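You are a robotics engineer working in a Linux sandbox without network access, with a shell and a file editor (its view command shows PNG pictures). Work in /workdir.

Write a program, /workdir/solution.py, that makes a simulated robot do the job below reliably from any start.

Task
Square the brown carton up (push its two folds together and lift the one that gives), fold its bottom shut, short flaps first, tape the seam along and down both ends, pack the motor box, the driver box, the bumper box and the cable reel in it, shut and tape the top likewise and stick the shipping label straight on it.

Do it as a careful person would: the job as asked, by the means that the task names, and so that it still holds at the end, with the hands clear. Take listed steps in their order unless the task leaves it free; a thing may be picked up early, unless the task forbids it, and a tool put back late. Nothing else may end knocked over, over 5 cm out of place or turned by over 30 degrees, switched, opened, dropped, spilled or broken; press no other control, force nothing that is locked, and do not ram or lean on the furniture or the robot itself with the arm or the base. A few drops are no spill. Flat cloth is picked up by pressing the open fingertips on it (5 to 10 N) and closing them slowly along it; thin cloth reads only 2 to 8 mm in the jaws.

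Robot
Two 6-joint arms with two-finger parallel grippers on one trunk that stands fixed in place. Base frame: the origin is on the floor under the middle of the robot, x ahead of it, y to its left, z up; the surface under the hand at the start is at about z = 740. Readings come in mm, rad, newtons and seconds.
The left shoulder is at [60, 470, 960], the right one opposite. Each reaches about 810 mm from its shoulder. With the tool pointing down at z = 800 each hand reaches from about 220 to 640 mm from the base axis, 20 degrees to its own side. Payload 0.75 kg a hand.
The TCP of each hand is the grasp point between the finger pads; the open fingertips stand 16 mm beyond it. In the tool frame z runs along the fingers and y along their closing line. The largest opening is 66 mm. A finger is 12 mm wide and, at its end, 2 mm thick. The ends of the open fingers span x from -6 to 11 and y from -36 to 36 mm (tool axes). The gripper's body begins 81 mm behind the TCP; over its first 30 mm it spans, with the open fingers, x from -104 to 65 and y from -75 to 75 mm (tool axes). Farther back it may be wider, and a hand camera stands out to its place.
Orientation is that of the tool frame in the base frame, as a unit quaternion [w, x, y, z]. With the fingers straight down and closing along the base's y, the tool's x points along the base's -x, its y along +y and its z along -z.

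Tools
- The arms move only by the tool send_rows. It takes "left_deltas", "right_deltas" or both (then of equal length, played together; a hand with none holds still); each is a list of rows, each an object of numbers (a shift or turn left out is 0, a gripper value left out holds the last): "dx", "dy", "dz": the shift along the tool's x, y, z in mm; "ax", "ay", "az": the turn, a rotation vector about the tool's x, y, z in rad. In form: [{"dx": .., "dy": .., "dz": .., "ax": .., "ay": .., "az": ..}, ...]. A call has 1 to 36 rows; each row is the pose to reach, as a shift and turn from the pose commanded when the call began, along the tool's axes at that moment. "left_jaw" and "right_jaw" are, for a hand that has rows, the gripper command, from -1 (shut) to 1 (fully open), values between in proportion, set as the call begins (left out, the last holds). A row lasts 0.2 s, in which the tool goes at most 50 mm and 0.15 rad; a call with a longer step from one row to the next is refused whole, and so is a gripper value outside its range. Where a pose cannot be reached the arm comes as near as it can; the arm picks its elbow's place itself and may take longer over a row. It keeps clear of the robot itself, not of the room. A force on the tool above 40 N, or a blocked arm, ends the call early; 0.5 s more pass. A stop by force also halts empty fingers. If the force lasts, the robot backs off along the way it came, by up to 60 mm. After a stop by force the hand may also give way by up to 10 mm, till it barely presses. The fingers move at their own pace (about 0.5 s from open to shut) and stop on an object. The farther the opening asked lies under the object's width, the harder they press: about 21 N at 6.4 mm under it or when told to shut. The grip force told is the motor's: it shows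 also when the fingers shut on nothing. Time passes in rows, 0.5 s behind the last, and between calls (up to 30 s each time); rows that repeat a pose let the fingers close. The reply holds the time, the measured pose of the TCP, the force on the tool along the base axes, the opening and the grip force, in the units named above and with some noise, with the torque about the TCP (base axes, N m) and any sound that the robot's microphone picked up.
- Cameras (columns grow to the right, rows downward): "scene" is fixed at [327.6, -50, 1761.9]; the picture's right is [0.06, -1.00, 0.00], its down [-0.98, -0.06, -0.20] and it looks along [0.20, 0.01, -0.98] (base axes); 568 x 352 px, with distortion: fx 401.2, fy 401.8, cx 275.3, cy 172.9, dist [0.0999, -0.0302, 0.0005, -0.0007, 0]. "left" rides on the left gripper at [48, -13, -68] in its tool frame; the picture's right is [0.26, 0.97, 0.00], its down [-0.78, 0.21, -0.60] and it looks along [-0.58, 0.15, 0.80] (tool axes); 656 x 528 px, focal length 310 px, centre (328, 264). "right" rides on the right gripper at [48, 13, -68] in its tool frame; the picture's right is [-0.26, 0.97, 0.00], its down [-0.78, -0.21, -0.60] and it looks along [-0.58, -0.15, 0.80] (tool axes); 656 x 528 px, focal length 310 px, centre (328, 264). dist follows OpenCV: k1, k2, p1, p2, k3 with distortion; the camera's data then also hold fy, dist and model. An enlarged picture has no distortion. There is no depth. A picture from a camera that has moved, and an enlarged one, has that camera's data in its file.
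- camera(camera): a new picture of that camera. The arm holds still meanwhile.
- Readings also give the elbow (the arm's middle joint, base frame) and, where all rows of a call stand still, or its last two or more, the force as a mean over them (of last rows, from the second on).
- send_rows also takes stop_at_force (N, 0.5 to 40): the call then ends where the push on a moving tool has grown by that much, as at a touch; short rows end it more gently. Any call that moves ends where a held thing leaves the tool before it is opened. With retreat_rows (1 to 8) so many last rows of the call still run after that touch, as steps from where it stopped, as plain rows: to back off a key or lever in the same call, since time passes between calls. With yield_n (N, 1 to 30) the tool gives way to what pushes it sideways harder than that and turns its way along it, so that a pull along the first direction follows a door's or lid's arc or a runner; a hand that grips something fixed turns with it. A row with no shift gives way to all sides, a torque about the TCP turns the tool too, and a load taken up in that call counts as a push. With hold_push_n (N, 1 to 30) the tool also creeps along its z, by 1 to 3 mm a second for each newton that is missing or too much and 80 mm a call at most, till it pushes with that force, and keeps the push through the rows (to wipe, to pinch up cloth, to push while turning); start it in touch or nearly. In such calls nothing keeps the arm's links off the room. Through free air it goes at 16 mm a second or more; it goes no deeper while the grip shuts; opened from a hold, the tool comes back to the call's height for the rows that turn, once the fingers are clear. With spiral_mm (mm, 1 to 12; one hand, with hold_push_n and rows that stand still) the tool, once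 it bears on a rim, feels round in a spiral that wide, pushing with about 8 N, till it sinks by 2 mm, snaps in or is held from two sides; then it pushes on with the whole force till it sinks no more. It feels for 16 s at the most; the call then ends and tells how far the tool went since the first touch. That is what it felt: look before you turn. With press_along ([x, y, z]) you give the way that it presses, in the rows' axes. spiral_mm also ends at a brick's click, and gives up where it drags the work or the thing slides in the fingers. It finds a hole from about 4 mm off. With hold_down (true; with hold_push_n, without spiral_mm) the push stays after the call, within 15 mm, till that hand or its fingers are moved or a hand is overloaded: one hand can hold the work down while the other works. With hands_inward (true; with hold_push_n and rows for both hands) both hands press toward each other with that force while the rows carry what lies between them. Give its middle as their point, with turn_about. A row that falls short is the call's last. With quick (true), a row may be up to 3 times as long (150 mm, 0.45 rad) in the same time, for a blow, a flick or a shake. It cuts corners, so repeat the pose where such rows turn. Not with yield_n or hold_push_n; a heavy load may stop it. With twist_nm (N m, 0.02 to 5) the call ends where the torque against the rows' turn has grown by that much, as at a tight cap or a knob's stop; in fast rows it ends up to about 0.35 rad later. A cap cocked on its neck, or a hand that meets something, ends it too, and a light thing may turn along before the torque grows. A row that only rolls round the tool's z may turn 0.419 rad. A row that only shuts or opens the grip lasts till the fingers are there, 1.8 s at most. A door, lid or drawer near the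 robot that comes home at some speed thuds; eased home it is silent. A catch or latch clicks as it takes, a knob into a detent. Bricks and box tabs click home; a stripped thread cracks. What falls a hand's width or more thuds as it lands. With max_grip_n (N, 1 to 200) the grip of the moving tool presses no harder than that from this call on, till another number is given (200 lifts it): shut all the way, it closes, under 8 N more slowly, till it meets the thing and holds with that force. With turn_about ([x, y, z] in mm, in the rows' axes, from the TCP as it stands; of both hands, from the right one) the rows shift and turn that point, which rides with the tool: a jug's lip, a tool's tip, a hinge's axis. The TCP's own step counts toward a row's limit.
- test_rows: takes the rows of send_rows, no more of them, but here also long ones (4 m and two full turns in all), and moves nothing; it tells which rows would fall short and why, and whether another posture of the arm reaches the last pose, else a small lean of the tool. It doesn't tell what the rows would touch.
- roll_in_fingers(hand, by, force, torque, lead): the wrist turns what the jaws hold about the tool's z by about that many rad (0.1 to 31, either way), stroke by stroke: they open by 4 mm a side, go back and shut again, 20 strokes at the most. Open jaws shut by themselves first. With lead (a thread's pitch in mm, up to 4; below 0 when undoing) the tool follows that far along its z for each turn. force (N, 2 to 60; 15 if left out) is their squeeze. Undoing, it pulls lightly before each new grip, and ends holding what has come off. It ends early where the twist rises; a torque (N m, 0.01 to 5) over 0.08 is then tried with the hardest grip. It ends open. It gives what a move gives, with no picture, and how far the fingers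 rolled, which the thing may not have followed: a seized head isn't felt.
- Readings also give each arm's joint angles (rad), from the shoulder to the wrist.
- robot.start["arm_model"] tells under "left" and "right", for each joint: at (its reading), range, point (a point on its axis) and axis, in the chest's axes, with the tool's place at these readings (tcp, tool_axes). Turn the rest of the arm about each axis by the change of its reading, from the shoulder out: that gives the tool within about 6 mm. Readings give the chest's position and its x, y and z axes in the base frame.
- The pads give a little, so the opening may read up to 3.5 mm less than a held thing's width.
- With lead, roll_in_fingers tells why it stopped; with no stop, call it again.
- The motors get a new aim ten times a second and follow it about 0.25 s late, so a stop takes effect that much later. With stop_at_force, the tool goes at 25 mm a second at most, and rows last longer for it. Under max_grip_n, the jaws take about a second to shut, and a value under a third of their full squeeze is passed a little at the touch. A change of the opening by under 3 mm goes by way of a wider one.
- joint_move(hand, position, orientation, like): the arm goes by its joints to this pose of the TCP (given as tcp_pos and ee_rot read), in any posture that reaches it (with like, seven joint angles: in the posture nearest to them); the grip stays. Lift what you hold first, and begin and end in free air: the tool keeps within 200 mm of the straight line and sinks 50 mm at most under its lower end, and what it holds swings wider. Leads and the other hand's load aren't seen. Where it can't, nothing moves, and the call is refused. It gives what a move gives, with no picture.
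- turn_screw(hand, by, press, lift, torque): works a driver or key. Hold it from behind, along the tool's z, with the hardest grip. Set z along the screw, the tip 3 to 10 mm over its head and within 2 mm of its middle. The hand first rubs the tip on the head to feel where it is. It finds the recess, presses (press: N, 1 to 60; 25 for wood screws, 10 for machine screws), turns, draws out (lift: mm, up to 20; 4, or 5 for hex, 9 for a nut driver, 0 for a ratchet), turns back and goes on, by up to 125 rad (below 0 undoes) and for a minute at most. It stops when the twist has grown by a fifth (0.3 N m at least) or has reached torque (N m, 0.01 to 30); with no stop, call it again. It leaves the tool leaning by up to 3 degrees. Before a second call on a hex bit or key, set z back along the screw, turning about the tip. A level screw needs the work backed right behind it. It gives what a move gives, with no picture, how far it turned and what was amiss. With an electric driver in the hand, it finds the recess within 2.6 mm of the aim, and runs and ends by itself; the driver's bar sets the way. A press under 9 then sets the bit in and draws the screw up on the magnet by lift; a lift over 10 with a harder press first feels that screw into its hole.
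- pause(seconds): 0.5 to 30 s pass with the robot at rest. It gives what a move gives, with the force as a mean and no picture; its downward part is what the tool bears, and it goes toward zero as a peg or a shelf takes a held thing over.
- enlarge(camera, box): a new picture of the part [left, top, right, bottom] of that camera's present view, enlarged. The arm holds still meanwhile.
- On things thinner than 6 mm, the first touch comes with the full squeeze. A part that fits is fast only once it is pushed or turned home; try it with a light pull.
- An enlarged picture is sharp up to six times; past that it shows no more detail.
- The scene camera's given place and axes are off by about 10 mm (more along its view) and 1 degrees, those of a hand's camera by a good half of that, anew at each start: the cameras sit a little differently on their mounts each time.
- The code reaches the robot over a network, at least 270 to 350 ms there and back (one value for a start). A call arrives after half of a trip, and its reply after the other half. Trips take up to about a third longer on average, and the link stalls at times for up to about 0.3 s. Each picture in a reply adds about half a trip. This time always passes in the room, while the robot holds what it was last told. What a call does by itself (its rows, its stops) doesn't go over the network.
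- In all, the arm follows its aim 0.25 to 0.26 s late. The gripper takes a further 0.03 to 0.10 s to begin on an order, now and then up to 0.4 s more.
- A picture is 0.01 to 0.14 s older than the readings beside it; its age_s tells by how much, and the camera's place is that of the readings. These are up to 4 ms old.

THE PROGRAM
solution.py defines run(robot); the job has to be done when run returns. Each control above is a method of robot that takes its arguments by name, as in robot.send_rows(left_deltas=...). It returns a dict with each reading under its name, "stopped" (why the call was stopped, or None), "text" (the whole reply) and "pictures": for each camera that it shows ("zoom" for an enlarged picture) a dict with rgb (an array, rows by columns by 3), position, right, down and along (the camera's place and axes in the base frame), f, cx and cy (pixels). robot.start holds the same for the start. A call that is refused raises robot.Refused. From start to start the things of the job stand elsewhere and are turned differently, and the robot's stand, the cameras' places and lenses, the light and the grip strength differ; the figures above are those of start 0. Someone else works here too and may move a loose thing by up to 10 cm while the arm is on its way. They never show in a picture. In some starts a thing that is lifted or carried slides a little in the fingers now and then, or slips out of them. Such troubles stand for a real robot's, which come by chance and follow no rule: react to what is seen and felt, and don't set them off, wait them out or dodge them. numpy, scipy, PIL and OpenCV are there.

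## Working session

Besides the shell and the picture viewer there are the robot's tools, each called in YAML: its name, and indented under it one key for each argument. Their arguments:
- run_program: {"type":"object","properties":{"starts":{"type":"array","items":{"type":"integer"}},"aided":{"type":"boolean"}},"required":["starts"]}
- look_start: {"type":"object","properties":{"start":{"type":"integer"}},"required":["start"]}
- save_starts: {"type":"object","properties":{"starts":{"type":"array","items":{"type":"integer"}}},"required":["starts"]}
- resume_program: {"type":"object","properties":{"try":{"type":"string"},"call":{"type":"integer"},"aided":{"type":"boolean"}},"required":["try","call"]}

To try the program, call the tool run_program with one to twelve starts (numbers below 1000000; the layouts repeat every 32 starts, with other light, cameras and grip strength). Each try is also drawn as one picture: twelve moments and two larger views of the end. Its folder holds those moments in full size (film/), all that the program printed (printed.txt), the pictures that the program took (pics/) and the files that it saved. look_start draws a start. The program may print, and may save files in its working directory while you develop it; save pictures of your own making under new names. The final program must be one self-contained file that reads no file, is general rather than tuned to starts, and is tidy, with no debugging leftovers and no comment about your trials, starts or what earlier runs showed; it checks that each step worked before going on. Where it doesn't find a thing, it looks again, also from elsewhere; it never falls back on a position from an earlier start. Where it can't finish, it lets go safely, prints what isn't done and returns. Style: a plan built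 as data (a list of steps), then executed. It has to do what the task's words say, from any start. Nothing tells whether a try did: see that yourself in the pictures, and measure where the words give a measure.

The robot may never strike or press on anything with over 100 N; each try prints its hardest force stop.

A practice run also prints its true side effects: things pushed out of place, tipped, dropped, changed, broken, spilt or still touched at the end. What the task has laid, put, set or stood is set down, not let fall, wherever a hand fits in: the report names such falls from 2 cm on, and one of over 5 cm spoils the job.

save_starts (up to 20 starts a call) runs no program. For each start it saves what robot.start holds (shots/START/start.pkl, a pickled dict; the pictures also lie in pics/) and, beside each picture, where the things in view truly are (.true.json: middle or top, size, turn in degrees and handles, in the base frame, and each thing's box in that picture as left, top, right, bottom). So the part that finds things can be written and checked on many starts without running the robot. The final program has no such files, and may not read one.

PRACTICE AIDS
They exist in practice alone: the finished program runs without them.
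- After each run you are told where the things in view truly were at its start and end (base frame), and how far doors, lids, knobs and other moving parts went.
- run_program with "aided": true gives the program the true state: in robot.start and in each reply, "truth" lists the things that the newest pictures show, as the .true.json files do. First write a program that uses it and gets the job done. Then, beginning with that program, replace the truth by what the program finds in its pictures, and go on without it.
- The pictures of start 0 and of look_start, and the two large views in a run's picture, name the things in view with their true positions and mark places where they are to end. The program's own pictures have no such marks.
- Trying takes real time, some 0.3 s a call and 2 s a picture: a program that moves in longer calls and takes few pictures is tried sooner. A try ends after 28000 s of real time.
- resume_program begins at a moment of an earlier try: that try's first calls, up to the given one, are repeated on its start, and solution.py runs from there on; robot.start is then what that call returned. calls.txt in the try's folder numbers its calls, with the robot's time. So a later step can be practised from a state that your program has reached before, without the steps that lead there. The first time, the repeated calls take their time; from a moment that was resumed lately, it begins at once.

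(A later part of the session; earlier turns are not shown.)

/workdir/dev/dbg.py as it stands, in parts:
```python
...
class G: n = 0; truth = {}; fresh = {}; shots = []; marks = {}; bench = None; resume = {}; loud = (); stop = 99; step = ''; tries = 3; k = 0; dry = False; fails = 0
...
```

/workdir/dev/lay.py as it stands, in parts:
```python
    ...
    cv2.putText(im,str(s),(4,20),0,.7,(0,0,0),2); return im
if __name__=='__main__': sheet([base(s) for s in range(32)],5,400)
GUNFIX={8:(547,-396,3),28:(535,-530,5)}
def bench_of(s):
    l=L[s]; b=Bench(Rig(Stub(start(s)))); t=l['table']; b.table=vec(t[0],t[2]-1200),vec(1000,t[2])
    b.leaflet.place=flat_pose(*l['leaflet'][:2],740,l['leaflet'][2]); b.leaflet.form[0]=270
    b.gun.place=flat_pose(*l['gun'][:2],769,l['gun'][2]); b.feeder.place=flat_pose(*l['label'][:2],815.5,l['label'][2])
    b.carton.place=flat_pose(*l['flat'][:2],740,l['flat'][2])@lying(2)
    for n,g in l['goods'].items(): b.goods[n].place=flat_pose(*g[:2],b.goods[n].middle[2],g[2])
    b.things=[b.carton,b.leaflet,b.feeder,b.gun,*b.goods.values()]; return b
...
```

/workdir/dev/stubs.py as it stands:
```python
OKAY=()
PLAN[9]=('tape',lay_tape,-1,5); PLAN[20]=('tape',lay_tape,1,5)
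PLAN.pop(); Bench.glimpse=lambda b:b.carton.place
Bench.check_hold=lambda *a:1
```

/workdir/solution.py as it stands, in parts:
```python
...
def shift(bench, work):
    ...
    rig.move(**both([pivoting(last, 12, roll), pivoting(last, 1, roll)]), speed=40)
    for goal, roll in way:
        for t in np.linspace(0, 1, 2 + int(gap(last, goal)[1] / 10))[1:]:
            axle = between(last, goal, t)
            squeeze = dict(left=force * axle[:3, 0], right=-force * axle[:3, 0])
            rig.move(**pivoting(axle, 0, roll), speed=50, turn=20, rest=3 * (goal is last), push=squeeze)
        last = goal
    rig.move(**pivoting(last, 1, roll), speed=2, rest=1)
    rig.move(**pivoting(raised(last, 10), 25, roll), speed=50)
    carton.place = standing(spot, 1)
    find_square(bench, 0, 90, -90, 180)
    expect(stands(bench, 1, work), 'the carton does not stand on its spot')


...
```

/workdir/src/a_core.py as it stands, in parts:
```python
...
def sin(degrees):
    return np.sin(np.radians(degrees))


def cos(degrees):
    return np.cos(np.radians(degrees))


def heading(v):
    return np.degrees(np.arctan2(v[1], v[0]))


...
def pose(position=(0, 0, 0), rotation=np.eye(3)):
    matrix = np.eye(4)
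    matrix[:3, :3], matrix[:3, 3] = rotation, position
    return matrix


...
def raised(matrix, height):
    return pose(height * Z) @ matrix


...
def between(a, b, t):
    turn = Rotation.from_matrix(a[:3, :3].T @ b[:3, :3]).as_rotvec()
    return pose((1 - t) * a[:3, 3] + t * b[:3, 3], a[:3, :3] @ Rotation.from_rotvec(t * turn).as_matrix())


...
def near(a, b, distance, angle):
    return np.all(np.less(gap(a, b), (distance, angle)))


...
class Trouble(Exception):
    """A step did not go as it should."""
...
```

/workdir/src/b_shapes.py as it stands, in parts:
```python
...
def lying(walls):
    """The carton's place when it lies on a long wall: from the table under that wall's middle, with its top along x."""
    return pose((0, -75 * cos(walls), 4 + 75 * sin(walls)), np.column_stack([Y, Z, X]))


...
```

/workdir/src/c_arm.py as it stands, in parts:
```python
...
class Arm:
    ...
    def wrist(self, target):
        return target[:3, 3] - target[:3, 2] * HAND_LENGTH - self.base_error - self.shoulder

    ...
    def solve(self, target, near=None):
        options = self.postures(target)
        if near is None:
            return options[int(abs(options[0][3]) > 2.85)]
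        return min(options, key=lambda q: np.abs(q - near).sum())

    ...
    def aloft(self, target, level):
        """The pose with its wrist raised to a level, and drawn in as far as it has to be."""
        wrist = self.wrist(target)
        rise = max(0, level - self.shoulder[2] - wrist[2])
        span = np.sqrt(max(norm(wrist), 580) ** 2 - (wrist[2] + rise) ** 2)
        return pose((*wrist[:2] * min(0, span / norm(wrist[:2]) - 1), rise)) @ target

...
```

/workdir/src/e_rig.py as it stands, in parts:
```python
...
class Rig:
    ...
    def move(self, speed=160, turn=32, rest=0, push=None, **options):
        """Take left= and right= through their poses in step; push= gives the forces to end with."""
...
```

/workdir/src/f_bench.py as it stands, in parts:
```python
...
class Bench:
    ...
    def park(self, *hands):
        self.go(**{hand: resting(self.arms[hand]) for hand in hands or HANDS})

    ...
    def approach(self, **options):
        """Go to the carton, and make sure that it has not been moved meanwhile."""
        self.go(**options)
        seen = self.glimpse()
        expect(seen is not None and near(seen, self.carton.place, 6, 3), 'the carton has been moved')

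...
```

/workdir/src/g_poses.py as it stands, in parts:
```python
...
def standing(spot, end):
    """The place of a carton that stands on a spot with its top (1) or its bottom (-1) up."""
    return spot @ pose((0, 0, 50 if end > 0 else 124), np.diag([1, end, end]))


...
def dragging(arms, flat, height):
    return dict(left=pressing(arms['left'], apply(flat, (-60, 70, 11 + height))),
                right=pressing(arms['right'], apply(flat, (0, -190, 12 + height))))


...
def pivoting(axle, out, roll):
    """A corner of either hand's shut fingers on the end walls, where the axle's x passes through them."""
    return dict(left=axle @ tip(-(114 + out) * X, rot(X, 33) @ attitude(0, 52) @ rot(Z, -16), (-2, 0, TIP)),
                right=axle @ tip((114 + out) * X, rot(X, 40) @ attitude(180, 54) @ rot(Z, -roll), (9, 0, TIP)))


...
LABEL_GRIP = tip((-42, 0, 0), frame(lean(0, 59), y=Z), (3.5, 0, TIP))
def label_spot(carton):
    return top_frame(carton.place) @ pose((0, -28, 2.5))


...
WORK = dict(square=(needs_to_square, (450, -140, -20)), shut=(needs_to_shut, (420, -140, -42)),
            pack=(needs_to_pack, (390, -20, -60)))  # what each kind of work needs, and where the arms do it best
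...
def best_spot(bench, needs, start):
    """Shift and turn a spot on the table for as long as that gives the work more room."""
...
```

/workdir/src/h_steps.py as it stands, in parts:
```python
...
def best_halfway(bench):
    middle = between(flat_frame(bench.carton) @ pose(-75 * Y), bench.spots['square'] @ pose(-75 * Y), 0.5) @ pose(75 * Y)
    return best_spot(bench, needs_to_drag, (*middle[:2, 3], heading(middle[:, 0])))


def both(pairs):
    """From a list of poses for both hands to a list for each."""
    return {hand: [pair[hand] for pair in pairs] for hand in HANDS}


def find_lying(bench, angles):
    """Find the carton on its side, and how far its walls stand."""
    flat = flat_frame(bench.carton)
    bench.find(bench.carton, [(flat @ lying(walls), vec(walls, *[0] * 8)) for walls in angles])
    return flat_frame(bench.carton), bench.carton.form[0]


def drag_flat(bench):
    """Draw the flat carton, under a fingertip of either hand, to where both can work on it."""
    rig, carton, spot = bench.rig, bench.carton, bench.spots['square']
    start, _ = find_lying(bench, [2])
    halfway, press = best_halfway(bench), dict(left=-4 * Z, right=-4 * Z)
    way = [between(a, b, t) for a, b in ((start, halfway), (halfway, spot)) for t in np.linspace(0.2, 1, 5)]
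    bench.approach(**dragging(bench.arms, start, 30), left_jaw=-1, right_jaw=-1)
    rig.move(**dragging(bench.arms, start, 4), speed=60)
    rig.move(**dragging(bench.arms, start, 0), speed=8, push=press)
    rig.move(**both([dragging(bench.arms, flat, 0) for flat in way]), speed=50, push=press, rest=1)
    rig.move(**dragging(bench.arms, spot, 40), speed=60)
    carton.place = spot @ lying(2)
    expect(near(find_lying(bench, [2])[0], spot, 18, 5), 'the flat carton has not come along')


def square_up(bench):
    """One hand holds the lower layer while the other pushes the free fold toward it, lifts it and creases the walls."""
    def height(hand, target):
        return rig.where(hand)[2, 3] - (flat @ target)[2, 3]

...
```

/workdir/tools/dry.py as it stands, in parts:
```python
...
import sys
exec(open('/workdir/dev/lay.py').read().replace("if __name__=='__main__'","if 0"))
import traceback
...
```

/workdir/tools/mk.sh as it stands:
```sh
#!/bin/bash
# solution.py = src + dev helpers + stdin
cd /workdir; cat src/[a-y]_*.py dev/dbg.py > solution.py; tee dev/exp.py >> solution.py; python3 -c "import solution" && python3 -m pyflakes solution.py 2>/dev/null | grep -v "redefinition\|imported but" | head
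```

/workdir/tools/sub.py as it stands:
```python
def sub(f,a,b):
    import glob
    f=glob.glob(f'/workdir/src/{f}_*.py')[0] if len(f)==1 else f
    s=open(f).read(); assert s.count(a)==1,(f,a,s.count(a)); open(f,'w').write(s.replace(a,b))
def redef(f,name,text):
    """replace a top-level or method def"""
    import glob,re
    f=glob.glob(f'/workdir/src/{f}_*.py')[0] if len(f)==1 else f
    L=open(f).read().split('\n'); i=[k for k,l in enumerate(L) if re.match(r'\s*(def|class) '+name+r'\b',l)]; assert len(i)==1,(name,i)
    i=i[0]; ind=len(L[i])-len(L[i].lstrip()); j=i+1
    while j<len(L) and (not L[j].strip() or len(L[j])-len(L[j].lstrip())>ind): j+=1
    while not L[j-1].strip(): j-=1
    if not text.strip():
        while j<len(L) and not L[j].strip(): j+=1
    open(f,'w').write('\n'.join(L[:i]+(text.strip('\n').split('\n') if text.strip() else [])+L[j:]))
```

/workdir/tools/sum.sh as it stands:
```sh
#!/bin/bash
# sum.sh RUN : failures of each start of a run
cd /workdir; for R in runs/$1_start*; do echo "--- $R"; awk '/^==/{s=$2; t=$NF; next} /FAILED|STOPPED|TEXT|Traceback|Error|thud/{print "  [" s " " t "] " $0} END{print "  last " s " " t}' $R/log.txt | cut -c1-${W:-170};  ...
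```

```bash
cd /workdir && sed -n 298,304p src/h_steps.py
```

```text
    rig.move(**pivoting(last, 1, roll), speed=2, rest=1)
    rig.move(**both([pivoting(raised(last, up), out, roll) for up, out in ((10, 25), (50, 50))]), speed=70)
    bench.park()
    carton.place = standing(spot, end)
    find_square(bench, *rolls[::-1])
    expect(stands(bench, end, work), 'the carton does not stand on its spot')
```

```bash
cd /workdir && python3 - <<'E'
exec(open('tools/sub.py').read())
sub('h',"""    rig.move(**both([pivoting(raised(last, up), out, roll) for up, out in ((10, 25), (50, 50))]), speed=70)
    bench.park()
    carton.place = standing(spot, end)
""","""    rig.move(**pivoting(raised(last, 10), 25, roll), speed=50)
    carton.place = standing(spot, end)
    bench.park()
""")
redef('h','drag_flat','''
def drag_flat(bench):
    """Draw the flat carton, under a fingertip of either hand, to where both can work on it."""
    rig, carton, spot = bench.rig, bench.carton, bench.spots['square']
    flat, _ = find_lying(bench, [2])
    for _ in range(3):
        halfway, press = best_halfway(bench), dict(left=-4 * Z, right=-4 * Z)
        way = [between(a, b, t) for a, b in ((flat, halfway), (halfway, spot)) for t in np.linspace(0.2, 1, 5)]
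        bench.approach(**dragging(bench.arms, flat, 30), left_jaw=-1, right_jaw=-1)
        rig.move(**dragging(bench.arms, flat, 4), speed=60)
        rig.move(**dragging(bench.arms, flat, 0), speed=8, push=press)
        rig.move(**both([dragging(bench.arms, place, 0) for place in way]), speed=50, push=press, rest=1)
        rig.move(**dragging(bench.arms, spot, 40), speed=60)
        carton.place = spot @ lying(2)
        flat, _ = find_lying(bench, [2])
        if near(flat, spot, 18, 5):
            return
    raise Trouble('the flat carton does not come along')
''')
E
cat > /tmp/lab.py <<'E'
exec(open('/workdir/dev/lay.py').read().replace("if __name__=='__main__'","if 0"))
np.set_printoptions(precision=2,suppress=True,linewidth=200)
for s in (0,3,6):
    b=bench_of(s); b.spots={w:best_spot(b,*WORK[w]) for w in WORK}
    b.carton.place=standing(b.spots['shut'],1); b.carton.form[:]=90
    sp=label_spot(b.carton); a=b.arms['left']
    arc = [sp @ pose((99 - 97 * cos(angle), 0, 97 * sin(angle))) @ LABEL_GRIP for angle in (42, 34, 26, 18, 10, 3)]
    st=b.feeder.place @ pose((-40,0,80)) @ LABEL_GRIP
    print(s,b.feeder.middle,heading(b.feeder.place[:,0]))
    for nm,t in (('feeder',b.feeder.place@LABEL_GRIP),('start',st),('over',raised(arc[0],25)),('a0',arc[0]),('end',arc[-1])): print(nm,a.solve(t),a.wrist(t)+a.shoulder)
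    for lv in (1000,1040,1075): print(lv,a.solve(a.aloft(raised(arc[0],25),lv)))
E
python3 /tmp/lab.py
```

```text
0 [655.  112.  815.5] -28.0
feeder [ 0.57  0.77  1.57 -2.82  0.23  1.3 ] [452.95 215.47 926.65]
start [ 0.58  0.49  1.76 -2.61  0.16  1.09] [ 417.63  234.25 1006.65]
over [ 1.13  0.68  1.28 -1.06  0.36 -0.35] [ 278.21    6.32 1041.55]
a0 [ 1.13  0.72  1.3  -1.21  0.33 -0.19] [ 278.21    6.32 1016.55]
end [ 1.15  0.76  1.46 -1.78  0.33  0.42] [260.38  23.53 956.72]
1000 [ 1.13  0.68  1.28 -1.06  0.36 -0.35]
1040 [ 1.13  0.68  1.28 -1.06  0.36 -0.35]
1075 [ 1.13  0.64  1.24 -0.89  0.4  -0.53]
3 [550.  150.  815.5] 0.0
feeder [ 0.89  0.65  1.82 -1.72  0.74  0.77] [323.02 146.5  926.65]
start [ 0.97  0.41  1.92 -1.51  0.79  0.55] [ 283.02  146.5  1006.65]
over [ 1.13  0.68  1.28 -1.06  0.36 -0.35] [ 278.21    6.32 1041.55]
a0 [ 1.13  0.72  1.3  -1.21  0.33 -0.19] [ 278.21    6.32 1016.55]
end [ 1.15  0.76  1.46 -1.78  0.33  0.42] [260.38  23.53 956.72]
1000 [ 1.13  0.68  1.28 -1.06  0.36 -0.35]
1040 [ 1.13  0.68  1.28 -1.06  0.36 -0.35]
1075 [ 1.13  0.64  1.24 -0.89  0.4  -0.53]
6 [499.   78.  815.5] 3.0000000000000004
feeder [ 1.09  0.75  1.61 -1.43  0.91  0.62] [272.52  62.63 926.65]
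start [ 1.17  0.54  1.68 -1.29  1.    0.46] [ 232.57   60.53 1006.65]
over [ 1.15  0.73  1.19 -1.01  0.42 -0.38] [ 274.25  -11.54 1041.55]
a0 [ 1.15  0.77  1.21 -1.13  0.4  -0.25] [ 274.25  -11.54 1016.55]
end [ 1.17  0.8   1.37 -1.61  0.37  0.28] [255.83   5.04 956.72]
1000 [ 1.15  0.73  1.19 -1.01  0.42 -0.38]
1040 [ 1.15  0.73  1.19 -1.01  0.42 -0.38]
1075 [ 1.15  0.69  1.14 -0.87  0.47 -0.53]
```

```bash
cd /workdir && tools/mk.sh <<E
G.tries=6
E
(python3 tools/dry.py > /tmp/dall.txt 2>&1 &)
```

```text
(no output)
```

run_program:
  starts: [96,39,41,44,46,47,48,51,70,85]
  aided: true

```text
start 96: the program ran to its end; ended at 593 s after 297 calls; force stops 0; side effects: none; picture: runs/068_start96/film.png
truly, at the start (base frame, mm): brown carton middle [531.0, -189.0, 742.0], turned -88.0 degrees; motor box middle [410.0, 20.0, 759.0], turned -157.0 degrees; brown carton inside top [489.0, -190.0, 818.0], turned -88.0 degrees; driver box middle [425.0, 108.0, 751.0], turned 159.0 degrees; bumper box middle [428.0, 198.0, 756.0], turned 180.0 degrees; cable reel middle [541.0, 239.0, 757.0], turned 179.0 degrees; shipping label middle [655.0, 112.0, 815.0], turned -118.0 degrees; brown carton left bottom flap middle [447.0, -156.0, 748.0], turned to 0.0 degrees (shut 90.0, open 0.0); label feeder middle [678.0, 100.0, 777.0], turned -118.0 degrees; brown carton front bottom flap middle [445.0, -191.0, 742.0], turned to 0.0 degrees (shut 90.0, open 0.0); brown carton left wall middle [530.0, -154.0, 748.0], turned to 2.0 degrees (shut 90.0, open 0.0); brown carton back bottom flap middle [449.0, -341.0, 751.0], turned to 0.0 degrees (shut 90.0, open 0.0)
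truly, at the end (base frame, mm): brown carton middle [531.0, -189.0, 742.0], turned -88.0 degrees; motor box middle [410.0, 20.0, 759.0], turned -157.0 degrees; driver box middle [425.0, 108.0, 751.0], turned 159.0 degrees; bumper box middle [428.0, 198.0, 756.0], turned 180.0 degrees; cable reel middle [541.0, 239.0, 757.0], turned 179.0 degrees; shipping label middle [655.0, 112.0, 815.0], turned -118.0 degrees; red tape gun middle [527.0, -537.0, 769.0], turned -3.0 degrees; brown carton right bottom flap middle [454.0, -376.0, 744.0], turned to -0.0 degrees (shut 90.0, open 0.0)
truly, parts that move: brown carton left bottom flap turns from 90 (shut) to 0 (open) degrees: 0 at the start, 0 to 0 on the way, 0 at the end; brown carton front bottom flap turns from 90 (shut) to 0 (open) degrees: 0 at the start, 0 to 0 on the way, 0 at the end; brown carton left wall turns from 90 (shut) to 0 (open) degrees: 2 at the start, 2 to 2 on the way, 2 at the end; brown carton back bottom flap turns from 90 (shut) to 0 (open) degrees: 0 at the start, 0 to 0 on the way, 0 at the end; brown carton right bottom flap turns from 90 (shut) to 0 (open) degrees: -0 at the start, -0 to -0 on the way, -0 at the end; brown carton back wall turns from 90 (shut) to 0 (open) degrees: 178 at the start, 178 to 178 on the way, 178 at the end; brown carton right wall turns from 90 (shut) to 0 (open) degrees: 2 at the start, 2 to 2 on the way, 2 at the end; brown carton back top flap turns from 90 (shut) to 0 (open) degrees: 0 at the start, 0 to 0 on the way, 0 at the end

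start 39: the program ran to its end; ended at 973 s after 391 calls; force stops 0; side effects: none; picture: runs/068_start39/film.png
truly, at the start (base frame, mm): brown carton middle [379.0, -99.0, 742.0], turned -52.0 degrees; motor box middle [317.0, 98.0, 759.0], turned -18.0 degrees; brown carton inside top [346.0, -125.0, 818.0], turned -52.0 degrees; driver box middle [366.0, 340.0, 751.0], turned -110.0 degrees; bumper box middle [490.0, 86.0, 756.0], turned 65.0 degrees; cable reel middle [452.0, 341.0, 757.0], turned 164.0 degrees; shipping label middle [593.0, 175.0, 815.0], turned -93.0 degrees; brown carton left bottom flap middle [292.0, -122.0, 748.0], turned to 0.0 degrees (shut 90.0, open 0.0); brown carton front bottom flap middle [311.0, -152.0, 742.0], turned to 0.0 degrees (shut 90.0, open 0.0); brown carton left wall middle [357.0, -71.0, 748.0], turned to 2.0 degrees (shut 90.0, open 0.0); brown carton back bottom flap middle [404.0, -270.0, 751.0], turned to 0.0 degrees (shut 90.0, open 0.0); brown carton left top flap middle [422.0, -20.0, 748.0], turned to 0.0 degrees (shut 90.0, open 0.0); brown carton back wall middle [472.0, -217.0, 751.0], turned to 178.0 degrees (shut 90.0, open 0.0); brown carton front top flap middle [447.0, -46.0, 742.0], turned to 0.0 degrees (shut 90.0, open 0.0); brown carton back top flap middle [539.0, -164.0, 751.0], turned to 0.0 degrees (shut 90.0, open 0.0); label feeder middle [619.0, 174.0, 777.0], turned -93.0 degrees
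truly, at the end (base frame, mm): brown carton middle [382.0, -173.0, 790.0], turned 136.0 degrees; motor box middle [458.0, -82.0, 762.0], turned -45.0 degrees; driver box middle [413.0, -134.0, 786.0], turned 46.0 degrees; cable reel middle [458.0, -80.0, 798.0], turned -168.0 degrees; shipping label middle [414.0, -137.0, 840.0], turned -134.0 degrees; red tape gun middle [424.0, -507.0, 769.0], turned 13.0 degrees
truly, parts that move: brown carton left bottom flap turns from 90 (shut) to 0 (open) degrees: 0 at the start, 0 to 149.9 on the way, 89.7 at the end; brown carton front bottom flap turns from 90 (shut) to 0 (open) degrees: 0 at the start, -0.1 to 90.3 on the way, 90 at the end; brown carton left wall turns from 90 (shut) to 0 (open) degrees: 2 at the start, 2 to 135 on the way, 87.5 at the end; brown carton back bottom flap turns from 90 (shut) to 0 (open) degrees: 0 at the start, -4.2 to 90.3 on the way, 90 at the end; brown carton left top flap turns from 90 (shut) to 0 (open) degrees: 0 at the start, -0.3 to 149.3 on the way, 89.9 at the end; brown carton back wall turns from 90 (shut) to 0 (open) degrees: 178 at the start, 45 to 178 on the way, 92.5 at the end; brown carton front top flap turns from 90 (shut) to 0 (open) degrees: 0 at the start, -0.7 to 90.3 on the way, 90.2 at the end; brown carton back top flap turns from 90 (shut) to 0 (open) degrees: 0 at the start, -1.7 to 90.4 on the way, 90.2 at the end

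start 41: the program ran to its end; ended at 1045 s after 408 calls; force stops 0; side effects: none; picture: runs/068_start41/film.png
truly, at the start (base frame, mm): motor box middle [350.0, 224.0, 759.0], turned 94.0 degrees; brown carton inside top [489.0, -142.0, 818.0], turned -109.0 degrees; driver box middle [342.0, 88.0, 751.0], turned -38.0 degrees; bumper box middle [367.0, -35.0, 756.0], turned -123.0 degrees; cable reel middle [477.0, 55.0, 757.0], turned -6.0 degrees; shipping label middle [567.0, 125.0, 815.0], turned -93.0 degrees; brown carton back bottom flap middle [399.0, -270.0, 751.0], turned to 0.0 degrees (shut 90.0, open 0.0); brown carton front bottom flap middle [448.0, -128.0, 742.0], turned to 0.0 degrees (shut 90.0, open 0.0); brown carton left bottom flap middle [463.0, -96.0, 748.0], turned to 0.0 degrees (shut 90.0, open 0.0); label feeder middle [593.0, 123.0, 777.0], turned -93.0 degrees; brown carton back wall middle [480.0, -298.0, 751.0], turned to 178.0 degrees (shut 90.0, open 0.0); brown carton left wall middle [541.0, -123.0, 748.0], turned to 2.0 degrees (shut 90.0, open 0.0); brown carton back top flap middle [562.0, -326.0, 751.0], turned to 0.0 degrees (shut 90.0, open 0.0); brown carton front top flap middle [611.0, -184.0, 742.0], turned to 0.0 degrees (shut 90.0, open 0.0); brown carton left top flap middle [619.0, -150.0, 748.0], turned to 0.0 degrees (shut 90.0, open 0.0); red tape gun middle [487.0, -523.0, 769.0], turned 6.0 degrees
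truly, at the end (base frame, mm): brown carton middle [392.0, -175.0, 790.0], turned 135.0 degrees; motor box middle [477.0, -93.0, 762.0], turned -136.0 degrees; cable reel middle [477.0, -90.0, 798.0], turned 79.0 degrees; shipping label middle [428.0, -137.0, 840.0], turned -134.0 degrees; red tape gun middle [486.0, -521.0, 769.0], turned 6.0 degrees
truly, parts that move: brown carton back bottom flap turns from 90 (shut) to 0 (open) degrees: 0 at the start, -4.2 to 90.4 on the way, 90 at the end; brown carton front bottom flap turns from 90 (shut) to 0 (open) degrees: 0 at the start, -0.1 to 90.4 on the way, 90 at the end; brown carton left bottom flap turns from 90 (shut) to 0 (open) degrees: 0 at the start, 0 to 153.3 on the way, 89.7 at the end; brown carton back wall turns from 90 (shut) to 0 (open) degrees: 178 at the start, 45 to 178 on the way, 92.6 at the end; brown carton left wall turns from 90 (shut) to 0 (open) degrees: 2 at the start, 2 to 135 on the way, 87.4 at the end; brown carton back top flap turns from 90 (shut) to 0 (open) degrees: 0 at the start, -1.8 to 90.3 on the way, 90.2 at the end; brown carton front top flap turns from 90 (shut) to 0 (open) degrees: 0 at the start, 0 to 90.3 on the way, 90.2 at the end; brown carton left top flap turns from 90 (shut) to 0 (open) degrees: 0 at the start, -1 to 150.2 on the way, 90.1 at the end

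start 44: the program ran to its end; ended at 961 s after 388 calls; force stops 0; side effects: none; picture: runs/068_start44/film.png
truly, at the start (base frame, mm): brown carton middle [442.0, -85.0, 742.0], turned -72.0 degrees; motor box middle [312.0, 63.0, 759.0], turned -106.0 degrees; brown carton inside top [402.0, -98.0, 818.0], turned -72.0 degrees; driver box middle [353.0, 188.0, 751.0], turned 63.0 degrees; bumper box middle [520.0, 118.0, 756.0], turned 12.0 degrees; cable reel middle [566.0, 234.0, 757.0], turned -84.0 degrees; shipping label middle [630.0, 99.0, 815.0], turned -105.0 degrees; brown carton left bottom flap middle [353.0, -77.0, 748.0], turned to 0.0 degrees (shut 90.0, open 0.0); brown carton front bottom flap middle [360.0, -112.0, 742.0], turned to 0.0 degrees (shut 90.0, open 0.0); brown carton left wall middle [431.0, -52.0, 748.0], turned to 2.0 degrees (shut 90.0, open 0.0); brown carton left top flap middle [510.0, -27.0, 748.0], turned to 0.0 degrees (shut 90.0, open 0.0); label feeder middle [656.0, 92.0, 777.0], turned -105.0 degrees; brown carton back bottom flap middle [406.0, -255.0, 751.0], turned to 0.0 degrees (shut 90.0, open 0.0); brown carton front top flap middle [524.0, -59.0, 742.0], turned to 0.0 degrees (shut 90.0, open 0.0); brown carton back wall middle [489.0, -228.0, 751.0], turned to 178.0 degrees (shut 90.0, open 0.0)
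truly, at the end (base frame, mm): brown carton middle [387.0, -183.0, 790.0], turned 138.0 degrees; motor box middle [466.0, -95.0, 762.0], turned 138.0 degrees; cable reel middle [467.0, -95.0, 798.0], turned -36.0 degrees; shipping label middle [421.0, -141.0, 840.0], turned -131.0 degrees; red tape gun middle [498.0, -532.0, 769.0], turned 10.0 degrees
truly, parts that move: brown carton left bottom flap turns from 90 (shut) to 0 (open) degrees: 0 at the start, 0 to 149.9 on the way, 89.7 at the end; brown carton front bottom flap turns from 90 (shut) to 0 (open) degrees: 0 at the start, -0.1 to 90.4 on the way, 90 at the end; brown carton left wall turns from 90 (shut) to 0 (open) degrees: 2 at the start, 2 to 135 on the way, 87.7 at the end; brown carton left top flap turns from 90 (shut) to 0 (open) degrees: 0 at the start, -1.5 to 151 on the way, 90.5 at the end; brown carton back bottom flap turns from 90 (shut) to 0 (open) degrees: 0 at the start, -3.7 to 90.4 on the way, 90 at the end; brown carton front top flap turns from 90 (shut) to 0 (open) degrees: 0 at the start, -0.5 to 90.4 on the way, 90.3 at the end; brown carton back wall turns from 90 (shut) to 0 (open) degrees: 178 at the start, 45 to 178 on the way, 92.3 at the end; brown carton back top flap turns from 90 (shut) to 0 (open) degrees: 0 at the start, -0.4 to 90.3 on the way, 90.2 at the end

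start 46: the program ran to its end; ended at 1151 s after 460 calls; force stops 0; side effects: none; picture: runs/068_start46/film.png
truly, at the start (base frame, mm): brown carton middle [470.0, -175.0, 742.0], turned -90.0 degrees; motor box middle [347.0, -10.0, 759.0], turned -155.0 degrees; brown carton inside top [428.0, -175.0, 818.0], turned -90.0 degrees; driver box middle [388.0, 90.0, 751.0], turned 76.0 degrees; bumper box middle [470.0, 20.0, 756.0], turned -94.0 degrees; cable reel middle [310.0, 91.0, 757.0], turned -93.0 degrees; shipping label middle [600.0, 50.0, 815.0], turned -90.0 degrees; brown carton left bottom flap middle [388.0, -140.0, 748.0], turned to 0.0 degrees (shut 90.0, open 0.0); brown carton front bottom flap middle [384.0, -175.0, 742.0], turned to 0.0 degrees (shut 90.0, open 0.0); brown carton left wall middle [470.0, -140.0, 748.0], turned to 2.0 degrees (shut 90.0, open 0.0); brown carton back bottom flap middle [384.0, -325.0, 751.0], turned to 0.0 degrees (shut 90.0, open 0.0); brown carton back wall middle [470.0, -325.0, 751.0], turned to 178.0 degrees (shut 90.0, open 0.0); brown carton left top flap middle [552.0, -140.0, 748.0], turned to 0.0 degrees (shut 90.0, open 0.0); brown carton front top flap middle [556.0, -175.0, 742.0], turned to 0.0 degrees (shut 90.0, open 0.0); brown carton back top flap middle [556.0, -325.0, 751.0], turned to 0.0 degrees (shut 90.0, open 0.0); label feeder middle [626.0, 50.0, 777.0], turned -90.0 degrees
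truly, at the end (base frame, mm): brown carton middle [397.0, -177.0, 790.0], turned 136.0 degrees; motor box middle [480.0, -93.0, 762.0], turned 136.0 degrees; cable reel middle [482.0, -90.0, 798.0], turned -89.0 degrees; shipping label middle [430.0, -141.0, 840.0], turned -134.0 degrees; red tape gun middle [500.0, -564.0, 769.0], turned 5.0 degrees
truly, parts that move: brown carton left bottom flap turns from 90 (shut) to 0 (open) degrees: 0 at the start, 0 to 148.8 on the way, 89.7 at the end; brown carton front bottom flap turns from 90 (shut) to 0 (open) degrees: 0 at the start, -0.1 to 90.3 on the way, 90 at the end; brown carton left wall turns from 90 (shut) to 0 (open) degrees: 2 at the start, 2 to 135 on the way, 89.5 at the end; brown carton back bottom flap turns from 90 (shut) to 0 (open) degrees: 0 at the start, -5.1 to 90.3 on the way, 90 at the end; brown carton back wall turns from 90 (shut) to 0 (open) degrees: 178 at the start, 45 to 178 on the way, 90.5 at the end; brown carton left top flap turns from 90 (shut) to 0 (open) degrees: 0 at the start, -0.5 to 151 on the way, 91.2 at the end; brown carton front top flap turns from 90 (shut) to 0 (open) degrees: 0 at the start, -3.3 to 90.4 on the way, 90.3 at the end; brown carton back top flap turns from 90 (shut) to 0 (open) degrees: 0 at the start, -1.6 to 90.4 on the way, 90.2 at the end

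start 47: the program ran to its end; ended at 938 s after 371 calls; force stops 0; side effects: none; picture: runs/068_start47/film.png
truly, at the start (base frame, mm): brown carton middle [448.0, -104.0, 742.0], turned -86.0 degrees; motor box middle [311.0, 61.0, 759.0], turned -105.0 degrees; brown carton inside top [406.0, -107.0, 818.0], turned -86.0 degrees; driver box middle [321.0, 177.0, 751.0], turned -128.0 degrees; bumper box middle [414.0, 88.0, 756.0], turned -96.0 degrees; cable reel middle [441.0, 365.0, 757.0], turned -24.0 degrees; shipping label middle [519.0, 151.0, 815.0], turned -81.0 degrees; brown carton left bottom flap middle [363.0, -75.0, 748.0], turned to 0.0 degrees (shut 90.0, open 0.0); brown carton front bottom flap middle [362.0, -110.0, 742.0], turned to 0.0 degrees (shut 90.0, open 0.0); label feeder middle [545.0, 155.0, 777.0], turned -81.0 degrees; brown carton left wall middle [445.0, -69.0, 748.0], turned to 2.0 degrees (shut 90.0, open 0.0); brown carton back bottom flap middle [374.0, -260.0, 751.0], turned to 0.0 degrees (shut 90.0, open 0.0); brown carton back wall middle [460.0, -253.0, 751.0], turned to 178.0 degrees (shut 90.0, open 0.0); brown carton left top flap middle [528.0, -62.0, 748.0], turned to 0.0 degrees (shut 90.0, open 0.0); brown carton front top flap middle [534.0, -97.0, 742.0], turned to 0.0 degrees (shut 90.0, open 0.0); brown carton back top flap middle [546.0, -246.0, 751.0], turned to 0.0 degrees (shut 90.0, open 0.0)
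truly, at the end (base frame, mm): brown carton middle [397.0, -171.0, 790.0], turned 136.0 degrees; motor box middle [481.0, -88.0, 762.0], turned 136.0 degrees; cable reel middle [481.0, -84.0, 798.0], turned 4.0 degrees; shipping label middle [432.0, -134.0, 840.0], turned -134.0 degrees; red tape gun middle [462.0, -505.0, 769.0], turned 15.0 degrees
truly, parts that move: brown carton left bottom flap turns from 90 (shut) to 0 (open) degrees: 0 at the start, 0 to 150.3 on the way, 89.7 at the end; brown carton front bottom flap turns from 90 (shut) to 0 (open) degrees: 0 at the start, -0.1 to 90.3 on the way, 90 at the end; brown carton left wall turns from 90 (shut) to 0 (open) degrees: 2 at the start, 2 to 115.1 on the way, 89.2 at the end; brown carton back bottom flap turns from 90 (shut) to 0 (open) degrees: 0 at the start, -5.4 to 90.3 on the way, 90 at the end; brown carton back wall turns from 90 (shut) to 0 (open) degrees: 178 at the start, 45 to 178 on the way, 90.8 at the end; brown carton left top flap turns from 90 (shut) to 0 (open) degrees: 0 at the start, -0.7 to 150.8 on the way, 91.3 at the end; brown carton front top flap turns from 90 (shut) to 0 (open) degrees: 0 at the start, -1 to 90.4 on the way, 90.3 at the end; brown carton back top flap turns from 90 (shut) to 0 (open) degrees: 0 at the start, -0.8 to 90.4 on the way, 90.2 at the end

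start 48: the program ran to its end; ended at 655 s after 252 calls; force stops 0; side effects: none; picture: runs/068_start48/film.png
truly, at the start (base frame, mm): brown carton middle [484.0, -92.0, 742.0], turned -82.0 degrees; motor box middle [455.0, 283.0, 759.0], turned -120.0 degrees; brown carton inside top [443.0, -97.0, 818.0], turned -82.0 degrees; driver box middle [343.0, 216.0, 751.0], turned -173.0 degrees; bumper box middle [425.0, 89.0, 756.0], turned -88.0 degrees; cable reel middle [518.0, 178.0, 757.0], turned -144.0 degrees; shipping label middle [639.0, 117.0, 815.0], turned -73.0 degrees; brown carton left bottom flap middle [398.0, -68.0, 748.0], turned to 0.0 degrees (shut 90.0, open 0.0); brown carton front bottom flap middle [399.0, -104.0, 742.0], turned to 0.0 degrees (shut 90.0, open 0.0); brown carton back bottom flap middle [420.0, -252.0, 751.0], turned to 0.0 degrees (shut 90.0, open 0.0); brown carton left wall middle [480.0, -57.0, 748.0], turned to 2.0 degrees (shut 90.0, open 0.0); brown carton back wall middle [505.0, -240.0, 751.0], turned to 178.0 degrees (shut 90.0, open 0.0); brown carton left top flap middle [561.0, -46.0, 748.0], turned to 0.0 degrees (shut 90.0, open 0.0); brown carton front top flap middle [570.0, -80.0, 742.0], turned to 0.0 degrees (shut 90.0, open 0.0); brown carton back top flap middle [591.0, -228.0, 751.0], turned to 0.0 degrees (shut 90.0, open 0.0); label feeder middle [663.0, 125.0, 777.0], turned -73.0 degrees
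truly, at the end (base frame, mm): brown carton middle [509.0, -43.0, 864.0], turned 140.0 degrees; motor box middle [455.0, 283.0, 759.0], turned -120.0 degrees; brown carton inside top [460.0, -102.0, 906.0], turned 140.0 degrees; driver box middle [343.0, 216.0, 751.0], turned -173.0 degrees; bumper box middle [332.0, 344.0, 756.0], turned 21.0 degrees; cable reel middle [518.0, 178.0, 757.0], turned -144.0 degrees; shipping label middle [639.0, 117.0, 815.0], turned -73.0 degrees; red tape gun middle [488.0, -528.0, 769.0], turned -2.0 degrees
truly, parts that move: brown carton left bottom flap turns from 90 (shut) to 0 (open) degrees: 0 at the start, 0 to 147.7 on the way, 90 at the end; brown carton front bottom flap turns from 90 (shut) to 0 (open) degrees: 0 at the start, -0.1 to 90.3 on the way, 90.3 at the end; brown carton back bottom flap turns from 90 (shut) to 0 (open) degrees: 0 at the start, -5.9 to 90.3 on the way, 90.2 at the end; brown carton left wall turns from 90 (shut) to 0 (open) degrees: 2 at the start, 2 to 135 on the way, 87.9 at the end; brown carton back wall turns from 90 (shut) to 0 (open) degrees: 178 at the start, 45 to 178 on the way, 92.1 at the end; brown carton left top flap turns from 90 (shut) to 0 (open) degrees: 0 at the start, 0 to 0 on the way, 0 at the end; brown carton front top flap turns from 90 (shut) to 0 (open) degrees: 0 at the start, 0 to 2.9 on the way, 2.2 at the end; brown carton back top flap turns from 90 (shut) to 0 (open) degrees: 0 at the start, -2 to 3.5 on the way, -0.5 at the end

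start 51: the program ran to its end; ended at 939 s after 363 calls; force stops 0; side effects: none; picture: runs/068_start51/film.png
truly, at the start (base frame, mm): brown carton middle [468.0, -39.0, 742.0], turned -77.0 degrees; motor box middle [535.0, 354.0, 759.0], turned 60.0 degrees; brown carton inside top [427.0, -49.0, 818.0], turned -77.0 degrees; driver box middle [354.0, 260.0, 751.0], turned 123.0 degrees; bumper box middle [444.0, 139.0, 756.0], turned 84.0 degrees; cable reel middle [444.0, 227.0, 757.0], turned 112.0 degrees; shipping label middle [568.0, 186.0, 815.0], turned -110.0 degrees; brown carton left bottom flap middle [379.0, -24.0, 748.0], turned to 0.0 degrees (shut 90.0, open 0.0); brown carton front bottom flap middle [384.0, -59.0, 742.0], turned to 0.0 degrees (shut 90.0, open 0.0); brown carton left wall middle [460.0, -5.0, 748.0], turned to 2.0 degrees (shut 90.0, open 0.0); brown carton back bottom flap middle [417.0, -205.0, 751.0], turned to 0.0 degrees (shut 90.0, open 0.0); brown carton left top flap middle [540.0, 13.0, 748.0], turned to 0.0 degrees (shut 90.0, open 0.0); brown carton back wall middle [501.0, -185.0, 751.0], turned to 178.0 degrees (shut 90.0, open 0.0); brown carton front top flap middle [552.0, -20.0, 742.0], turned to 0.0 degrees (shut 90.0, open 0.0); brown carton back top flap middle [586.0, -166.0, 751.0], turned to 0.0 degrees (shut 90.0, open 0.0); label feeder middle [593.0, 177.0, 777.0], turned -110.0 degrees
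truly, at the end (base frame, mm): brown carton middle [390.0, -168.0, 790.0], turned 134.0 degrees; motor box middle [473.0, -88.0, 762.0], turned 46.0 degrees; cable reel middle [468.0, -83.0, 798.0], turned -136.0 degrees; shipping label middle [424.0, -133.0, 840.0], turned -136.0 degrees; red tape gun middle [480.0, -399.0, 769.0], turned 29.0 degrees
truly, parts that move: brown carton left bottom flap turns from 90 (shut) to 0 (open) degrees: 0 at the start, 0 to 150.3 on the way, 89.7 at the end; brown carton front bottom flap turns from 90 (shut) to 0 (open) degrees: 0 at the start, -0.1 to 90.4 on the way, 90 at the end; brown carton left wall turns from 90 (shut) to 0 (open) degrees: 2 at the start, 2 to 135 on the way, 87.6 at the end; brown carton back bottom flap turns from 90 (shut) to 0 (open) degrees: 0 at the start, -4.4 to 90.4 on the way, 90 at the end; brown carton left top flap turns from 90 (shut) to 0 (open) degrees: 0 at the start, -0.6 to 152.7 on the way, 90 at the end; brown carton back wall turns from 90 (shut) to 0 (open) degrees: 178 at the start, 45 to 178 on the way, 92.4 at the end; brown carton front top flap turns from 90 (shut) to 0 (open) degrees: 0 at the start, -0.9 to 90.4 on the way, 90.3 at the end; brown carton back top flap turns from 90 (shut) to 0 (open) degrees: 0 at the start, -0.4 to 90.4 on the way, 90.2 at the end

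start 70: the program ran to its end; ended at 677 s after 262 calls; force stops 0; side effects: none; picture: runs/068_start70/film.png
truly, at the start (base frame, mm): brown carton middle [392.0, -237.0, 742.0], turned -98.0 degrees; motor box middle [355.0, -3.0, 759.0], turned 9.0 degrees; brown carton inside top [350.0, -231.0, 818.0], turned -98.0 degrees; driver box middle [383.0, 123.0, 751.0], turned -131.0 degrees; bumper box middle [607.0, -77.0, 756.0], turned -29.0 degrees; cable reel middle [438.0, -67.0, 757.0], turned 155.0 degrees; shipping label middle [499.0, 78.0, 815.0], turned -87.0 degrees; brown carton back wall middle [372.0, -385.0, 751.0], turned to 178.0 degrees (shut 90.0, open 0.0); brown carton left wall middle [397.0, -202.0, 748.0], turned to 2.0 degrees (shut 90.0, open 0.0); brown carton back top flap middle [458.0, -397.0, 751.0], turned to 0.0 degrees (shut 90.0, open 0.0); brown carton front top flap middle [477.0, -248.0, 742.0], turned to 0.0 degrees (shut 90.0, open 0.0); brown carton left top flap middle [478.0, -213.0, 748.0], turned to 0.0 degrees (shut 90.0, open 0.0); brown carton back bottom flap middle [287.0, -374.0, 751.0], turned to 0.0 degrees (shut 90.0, open 0.0); brown carton front bottom flap middle [306.0, -225.0, 742.0], turned to 0.0 degrees (shut 90.0, open 0.0); brown carton left bottom flap middle [315.0, -191.0, 748.0], turned to 0.0 degrees (shut 90.0, open 0.0); label feeder middle [525.0, 79.0, 777.0], turned -87.0 degrees
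truly, at the end (base frame, mm): motor box middle [405.0, 243.0, 759.0], turned -34.0 degrees; driver box middle [306.0, 239.0, 751.0], turned -179.0 degrees; bumper box middle [589.0, 206.0, 756.0], turned 108.0 degrees; cable reel middle [507.0, 244.0, 757.0], turned 128.0 degrees; shipping label middle [499.0, 78.0, 815.0], turned -87.0 degrees; red tape gun middle [350.0, -673.0, 769.0], turned 6.0 degrees
truly, parts that move: brown carton back wall turns from 90 (shut) to 0 (open) degrees: 178 at the start, 45 to 178 on the way, 91.8 at the end; brown carton left wall turns from 90 (shut) to 0 (open) degrees: 2 at the start, 2 to 135 on the way, 88.2 at the end; brown carton back top flap turns from 90 (shut) to 0 (open) degrees: 0 at the start, -0.3 to 4.9 on the way, 1.6 at the end; brown carton front top flap turns from 90 (shut) to 0 (open) degrees: 0 at the start, -0.1 to 2.1 on the way, -0 at the end; brown carton left top flap turns from 90 (shut) to 0 (open) degrees: 0 at the start, 0 to 0 on the way, -0 at the end; brown carton back bottom flap turns from 90 (shut) to 0 (open) degrees: 0 at the start, -2.7 to 90.3 on the way, 52.3 at the end; brown carton front bottom flap turns from 90 (shut) to 0 (open) degrees: 0 at the start, -0.1 to 90.4 on the way, 52.3 at the end; brown carton left bottom flap turns from 90 (shut) to 0 (open) degrees: 0 at the start, 0 to 154.1 on the way, 90.9 at the end

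start 85: the program ran to its end; ended at 937 s after 388 calls; force stops 0; side effects: none; picture: runs/068_start85/film.png
truly, at the start (base frame, mm): brown carton middle [406.0, -153.0, 742.0], turned -61.0 degrees; motor box middle [339.0, 78.0, 759.0], turned -15.0 degrees; brown carton inside top [369.0, -174.0, 818.0], turned -61.0 degrees; driver box middle [386.0, 276.0, 751.0], turned 25.0 degrees; bumper box middle [614.0, -43.0, 756.0], turned 69.0 degrees; cable reel middle [448.0, 54.0, 757.0], turned 92.0 degrees; shipping label middle [646.0, 94.0, 815.0], turned -90.0 degrees; brown carton left bottom flap middle [317.0, -163.0, 748.0], turned to 0.0 degrees (shut 90.0, open 0.0); brown carton left wall middle [389.0, -123.0, 748.0], turned to 2.0 degrees (shut 90.0, open 0.0); brown carton front bottom flap middle [331.0, -196.0, 742.0], turned to 0.0 degrees (shut 90.0, open 0.0); brown carton left top flap middle [461.0, -82.0, 748.0], turned to 0.0 degrees (shut 90.0, open 0.0); brown carton front top flap middle [481.0, -111.0, 742.0], turned to 0.0 degrees (shut 90.0, open 0.0); brown carton back bottom flap middle [405.0, -326.0, 751.0], turned to 0.0 degrees (shut 90.0, open 0.0); brown carton back wall middle [480.0, -284.0, 751.0], turned to 178.0 degrees (shut 90.0, open 0.0); brown carton back top flap middle [555.0, -241.0, 751.0], turned to 0.0 degrees (shut 90.0, open 0.0); label feeder middle [672.0, 94.0, 777.0], turned -90.0 degrees
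truly, at the end (base frame, mm): brown carton middle [390.0, -185.0, 790.0], turned 138.0 degrees; motor box middle [467.0, -96.0, 762.0], turned 138.0 degrees; cable reel middle [469.0, -95.0, 798.0], turned -57.0 degrees; shipping label middle [646.0, 94.0, 815.0], turned -90.0 degrees; red tape gun middle [531.0, -620.0, 769.0], turned 54.0 degrees
truly, parts that move: brown carton left bottom flap turns from 90 (shut) to 0 (open) degrees: 0 at the start, 0 to 149.6 on the way, 89.7 at the end; brown carton left wall turns from 90 (shut) to 0 (open) degrees: 2 at the start, 2 to 135 on the way, 87.5 at the end; brown carton front bottom flap turns from 90 (shut) to 0 (open) degrees: 0 at the start, -0.1 to 90.3 on the way, 90 at the end; brown carton left top flap turns from 90 (shut) to 0 (open) degrees: 0 at the start, -0.4 to 150.3 on the way, 90.6 at the end; brown carton front top flap turns from 90 (shut) to 0 (open) degrees: 0 at the start, -2.8 to 90.3 on the way, 52.2 at the end; brown carton back bottom flap turns from 90 (shut) to 0 (open) degrees: 0 at the start, -5.3 to 90.3 on the way, 90 at the end; brown carton back wall turns from 90 (shut) to 0 (open) degrees: 178 at the start, 45 to 178 on the way, 92.5 at the end; brown carton back top flap turns from 90 (shut) to 0 (open) degrees: 0 at the start, -0.8 to 90.3 on the way, 52.3 at the end
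```

```bash
cd /workdir; tools/sum.sh 068; cat /tmp/dall.txt | cut -c1-200 | grep '@'
```

```text
--- runs/068_start39
  [5 t=204]    STOPPED 99 fold_short_flap:1514 stopped in row 4 (right hand): the held thing left the tool; the commanded pose is now the measured one
  [16 t=608]    STOPPED 276 fold_short_flap:1514 stopped in row 4 (right hand): the held thing left the tool; the commanded pose is now the measured one
  [17 t=674]    STOPPED 291 fold_short_flap:1514 stopped in row 4 (right hand): the held thing left the tool; the commanded pose is now the measured one
  [17 t=674] FAILED the short flap does not stay down
  [17 t=724]    STOPPED 311 fold_short_flap:1514 stopped in row 4 (right hand): the held thing left the tool; the commanded pose is now the measured one
  last 24 t=965
--- runs/068_start41
  [16 t=727]    STOPPED 314 fold_short_flap:1514 stopped in row 4 (right hand): the held thing left the tool; the commanded pose is now the measured one
  last 24 t=1037
--- runs/068_start44
  [17 t=710]    STOPPED 307 fold_short_flap:1514 stopped in row 4 (right hand): the held thing left the tool; the commanded pose is now the measured one
  [17 t=710]    STOPPED 308 fold_short_flap:1514 stopped in row 2 (right hand): the held thing left the tool; the commanded pose is now the measured one
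  last 24 t=953
--- runs/068_start46
  [5 t=272]    STOPPED 132 fold_short_flap:1514 stopped in row 4 (right hand): the held thing left the tool; the commanded pose is now the measured one
  [6 t=310]    STOPPED 147 fold_short_flap:1514 stopped in row 4 (right hand): the held thing left the tool; the commanded pose is now the measured one
  [9 t=408] FAILED the roller has left its way
  [17 t=899]    STOPPED 380 fold_short_flap:1514 stopped in row 4 (right hand): the held thing left the tool; the commanded pose is now the measured one
  last 24 t=1143
--- runs/068_start47
  [6 t=241]    STOPPED 112 fold_short_flap:1514 stopped in row 4 (right hand): the held thing left the tool; the commanded pose is now the measured one
  [16 t=618]    STOPPED 277 fold_short_flap:1514 stopped in row 5 (right hand): the held thing left the tool; the commanded pose is now the measured one
  [17 t=686]    STOPPED 292 fold_short_flap:1514 stopped in row 5 (right hand): the held thing left the tool; the commanded pose is now the measured one
  last 24 t=930
--- runs/068_start48
  [1 t=45] FAILED the fingers have missed the bumper box
  [9 t=367] FAILED the roller has left its way
  [9 t=542]    TEXT 211 shift:1472 right hand out of reach, approached as far as the arm can: row 19 (row 19: joint 2 at its end (1 is at the shoulder); short by 26.0 mm 
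  [9 t=542] FAILED it found no way there; nothing moved
  [9 t=571]    TEXT 221 shift:1472 right hand out of reach, approached as far as the arm can: row 19 (row 19: joint 2 at its end (1 is at the shoulder); short by 13.0 mm 
  [9 t=571] FAILED it found no way there; nothing moved
  [9 t=599]    TEXT 231 shift:1472 right hand out of reach, approached as far as the arm can: row 19 (row 19: joint 2 at its end (1 is at the shoulder); short by 9.0 mm a
  [9 t=599] FAILED it found no way there; nothing moved
  [9 t=627]    TEXT 241 shift:1472 right hand out of reach, approached as far as the arm can: row 19 (row 19: joint 2 at its end (1 is at the shoulder); short by 13.0 mm 
  [9 t=627] FAILED it found no way there; nothing moved
  last 9 t=627
--- runs/068_start51
  [1 t=46] FAILED the bumper box is not where it should be
  [5 t=205]    STOPPED 93 fold_short_flap:1514 stopped in row 4 (right hand): the held thing left the tool; the commanded pose is now the measured one
  [6 t=243]    STOPPED 108 fold_short_flap:1514 stopped in row 5 (right hand): the held thing left the tool; the commanded pose is now the measured one
  [16 t=621]    STOPPED 270 fold_short_flap:1514 stopped in row 4 (right hand): the held thing left the tool; the commanded pose is now the measured one
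  [16 t=621]    STOPPED 271 fold_short_flap:1514 stopped in row 2 (right hand): the held thing left the tool; the commanded pose is now the measured one
  last 24 t=931
--- runs/068_start70
  [5 t=345]    STOPPED 147 fold_short_flap:1514 stopped in row 5 (right hand): the held thing left the tool; the commanded pose is now the measured one
  [6 t=384]    STOPPED 162 fold_short_flap:1514 stopped in row 5 (right hand): the held thing left the tool; the commanded pose is now the measured one
  [8 t=461] FAILED the tape gun sits askew
  [8 t=508] FAILED the tape gun sits askew
  [8 t=554] FAILED the tape gun sits askew
  [8 t=599] FAILED the tape gun sits askew
  [8 t=644]    STOPPED 256 take_gun:1570 stopped in row 13 (right hand): the held thing left the tool; the commanded pose is now the measured one
  [8 t=644] FAILED a move was stopped: stopped in row 13 (right hand): the held thing left the tool; the commanded pose is now the measured one
  last 8 t=644
--- runs/068_start85
  [5 t=292]    STOPPED 133 fold_short_flap:1514 stopped in row 4 (right hand): the held thing left the tool; the commanded pose is now the measured one
  [5 t=292]    STOPPED 134 fold_short_flap:1514 stopped in row 4 (right hand): the held thing left the tool; the commanded pose is now the measured one
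  [6 t=330]    STOPPED 149 fold_short_flap:1514 stopped in row 5 (right hand): the held thing left the tool; the commanded pose is now the measured one
  [19 t=842]    STOPPED 350 take_gun:1570 stopped in row 17 (right hand): the held thing left the tool; the commanded pose is now the measured one
  [19 t=842] FAILED a move was stopped: stopped in row 17 (right hand): the held thing left the tool; the commanded pose is now the measured one
  [19 t=877] FAILED the tape gun is not where it should be
  [19 t=892] FAILED the tape gun is not where it should be
  [19 t=908] FAILED the tape gun is not where it should be
  [19 t=922] FAILED the tape gun is not where it should be
  last 19 t=922
--- runs/068_start96
  [0 t=0] FAILED the motor box is nowhere to be seen
  [0 t=116] FAILED the cable reel is nowhere to be seen
  [0 t=243] FAILED the motor box is nowhere to be seen
  [0 t=350] FAILED the cable reel is nowhere to be seen
  [0 t=476] FAILED the cable reel is nowhere to be seen
  last 0 t=476
0 t=861 n=260 [[444, -110, -43], [444, 46, -56]] jump l[-1.   0.1 -0.5]@stick_label:534 -2.1
3 t=831 n=253 [[444, -110, -43], [402, 10, -62]] l.fing-feeder0@set_down:101 0.29
11 t=852 n=255 [[444, -110, -43], [408, 22, -59]] l.fing-feeder0@pick:85 1.3
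13 t=818 n=252 [[444, -110, -43], [438, 46, -56]] jump l[-0.9  0.  -0.7]@stick_label:534 -1.1
23 t=843 n=259 [[444, -110, -43], [408, 22, -59]] l.fing-feeder0@pick:80 1; l.fing-feeder0@pick:81 1
26 t=814 n=251 [[444, -122, -42], [408, 22, -59]] l.fing-feeder0@pick:85 0.27
31 t=818 n=252 [[444, -128, -42], [378, -8, -66]] l.fing-feeder0@pick:80 0.73; l.fing-feeder0@pick:85 0.9
```

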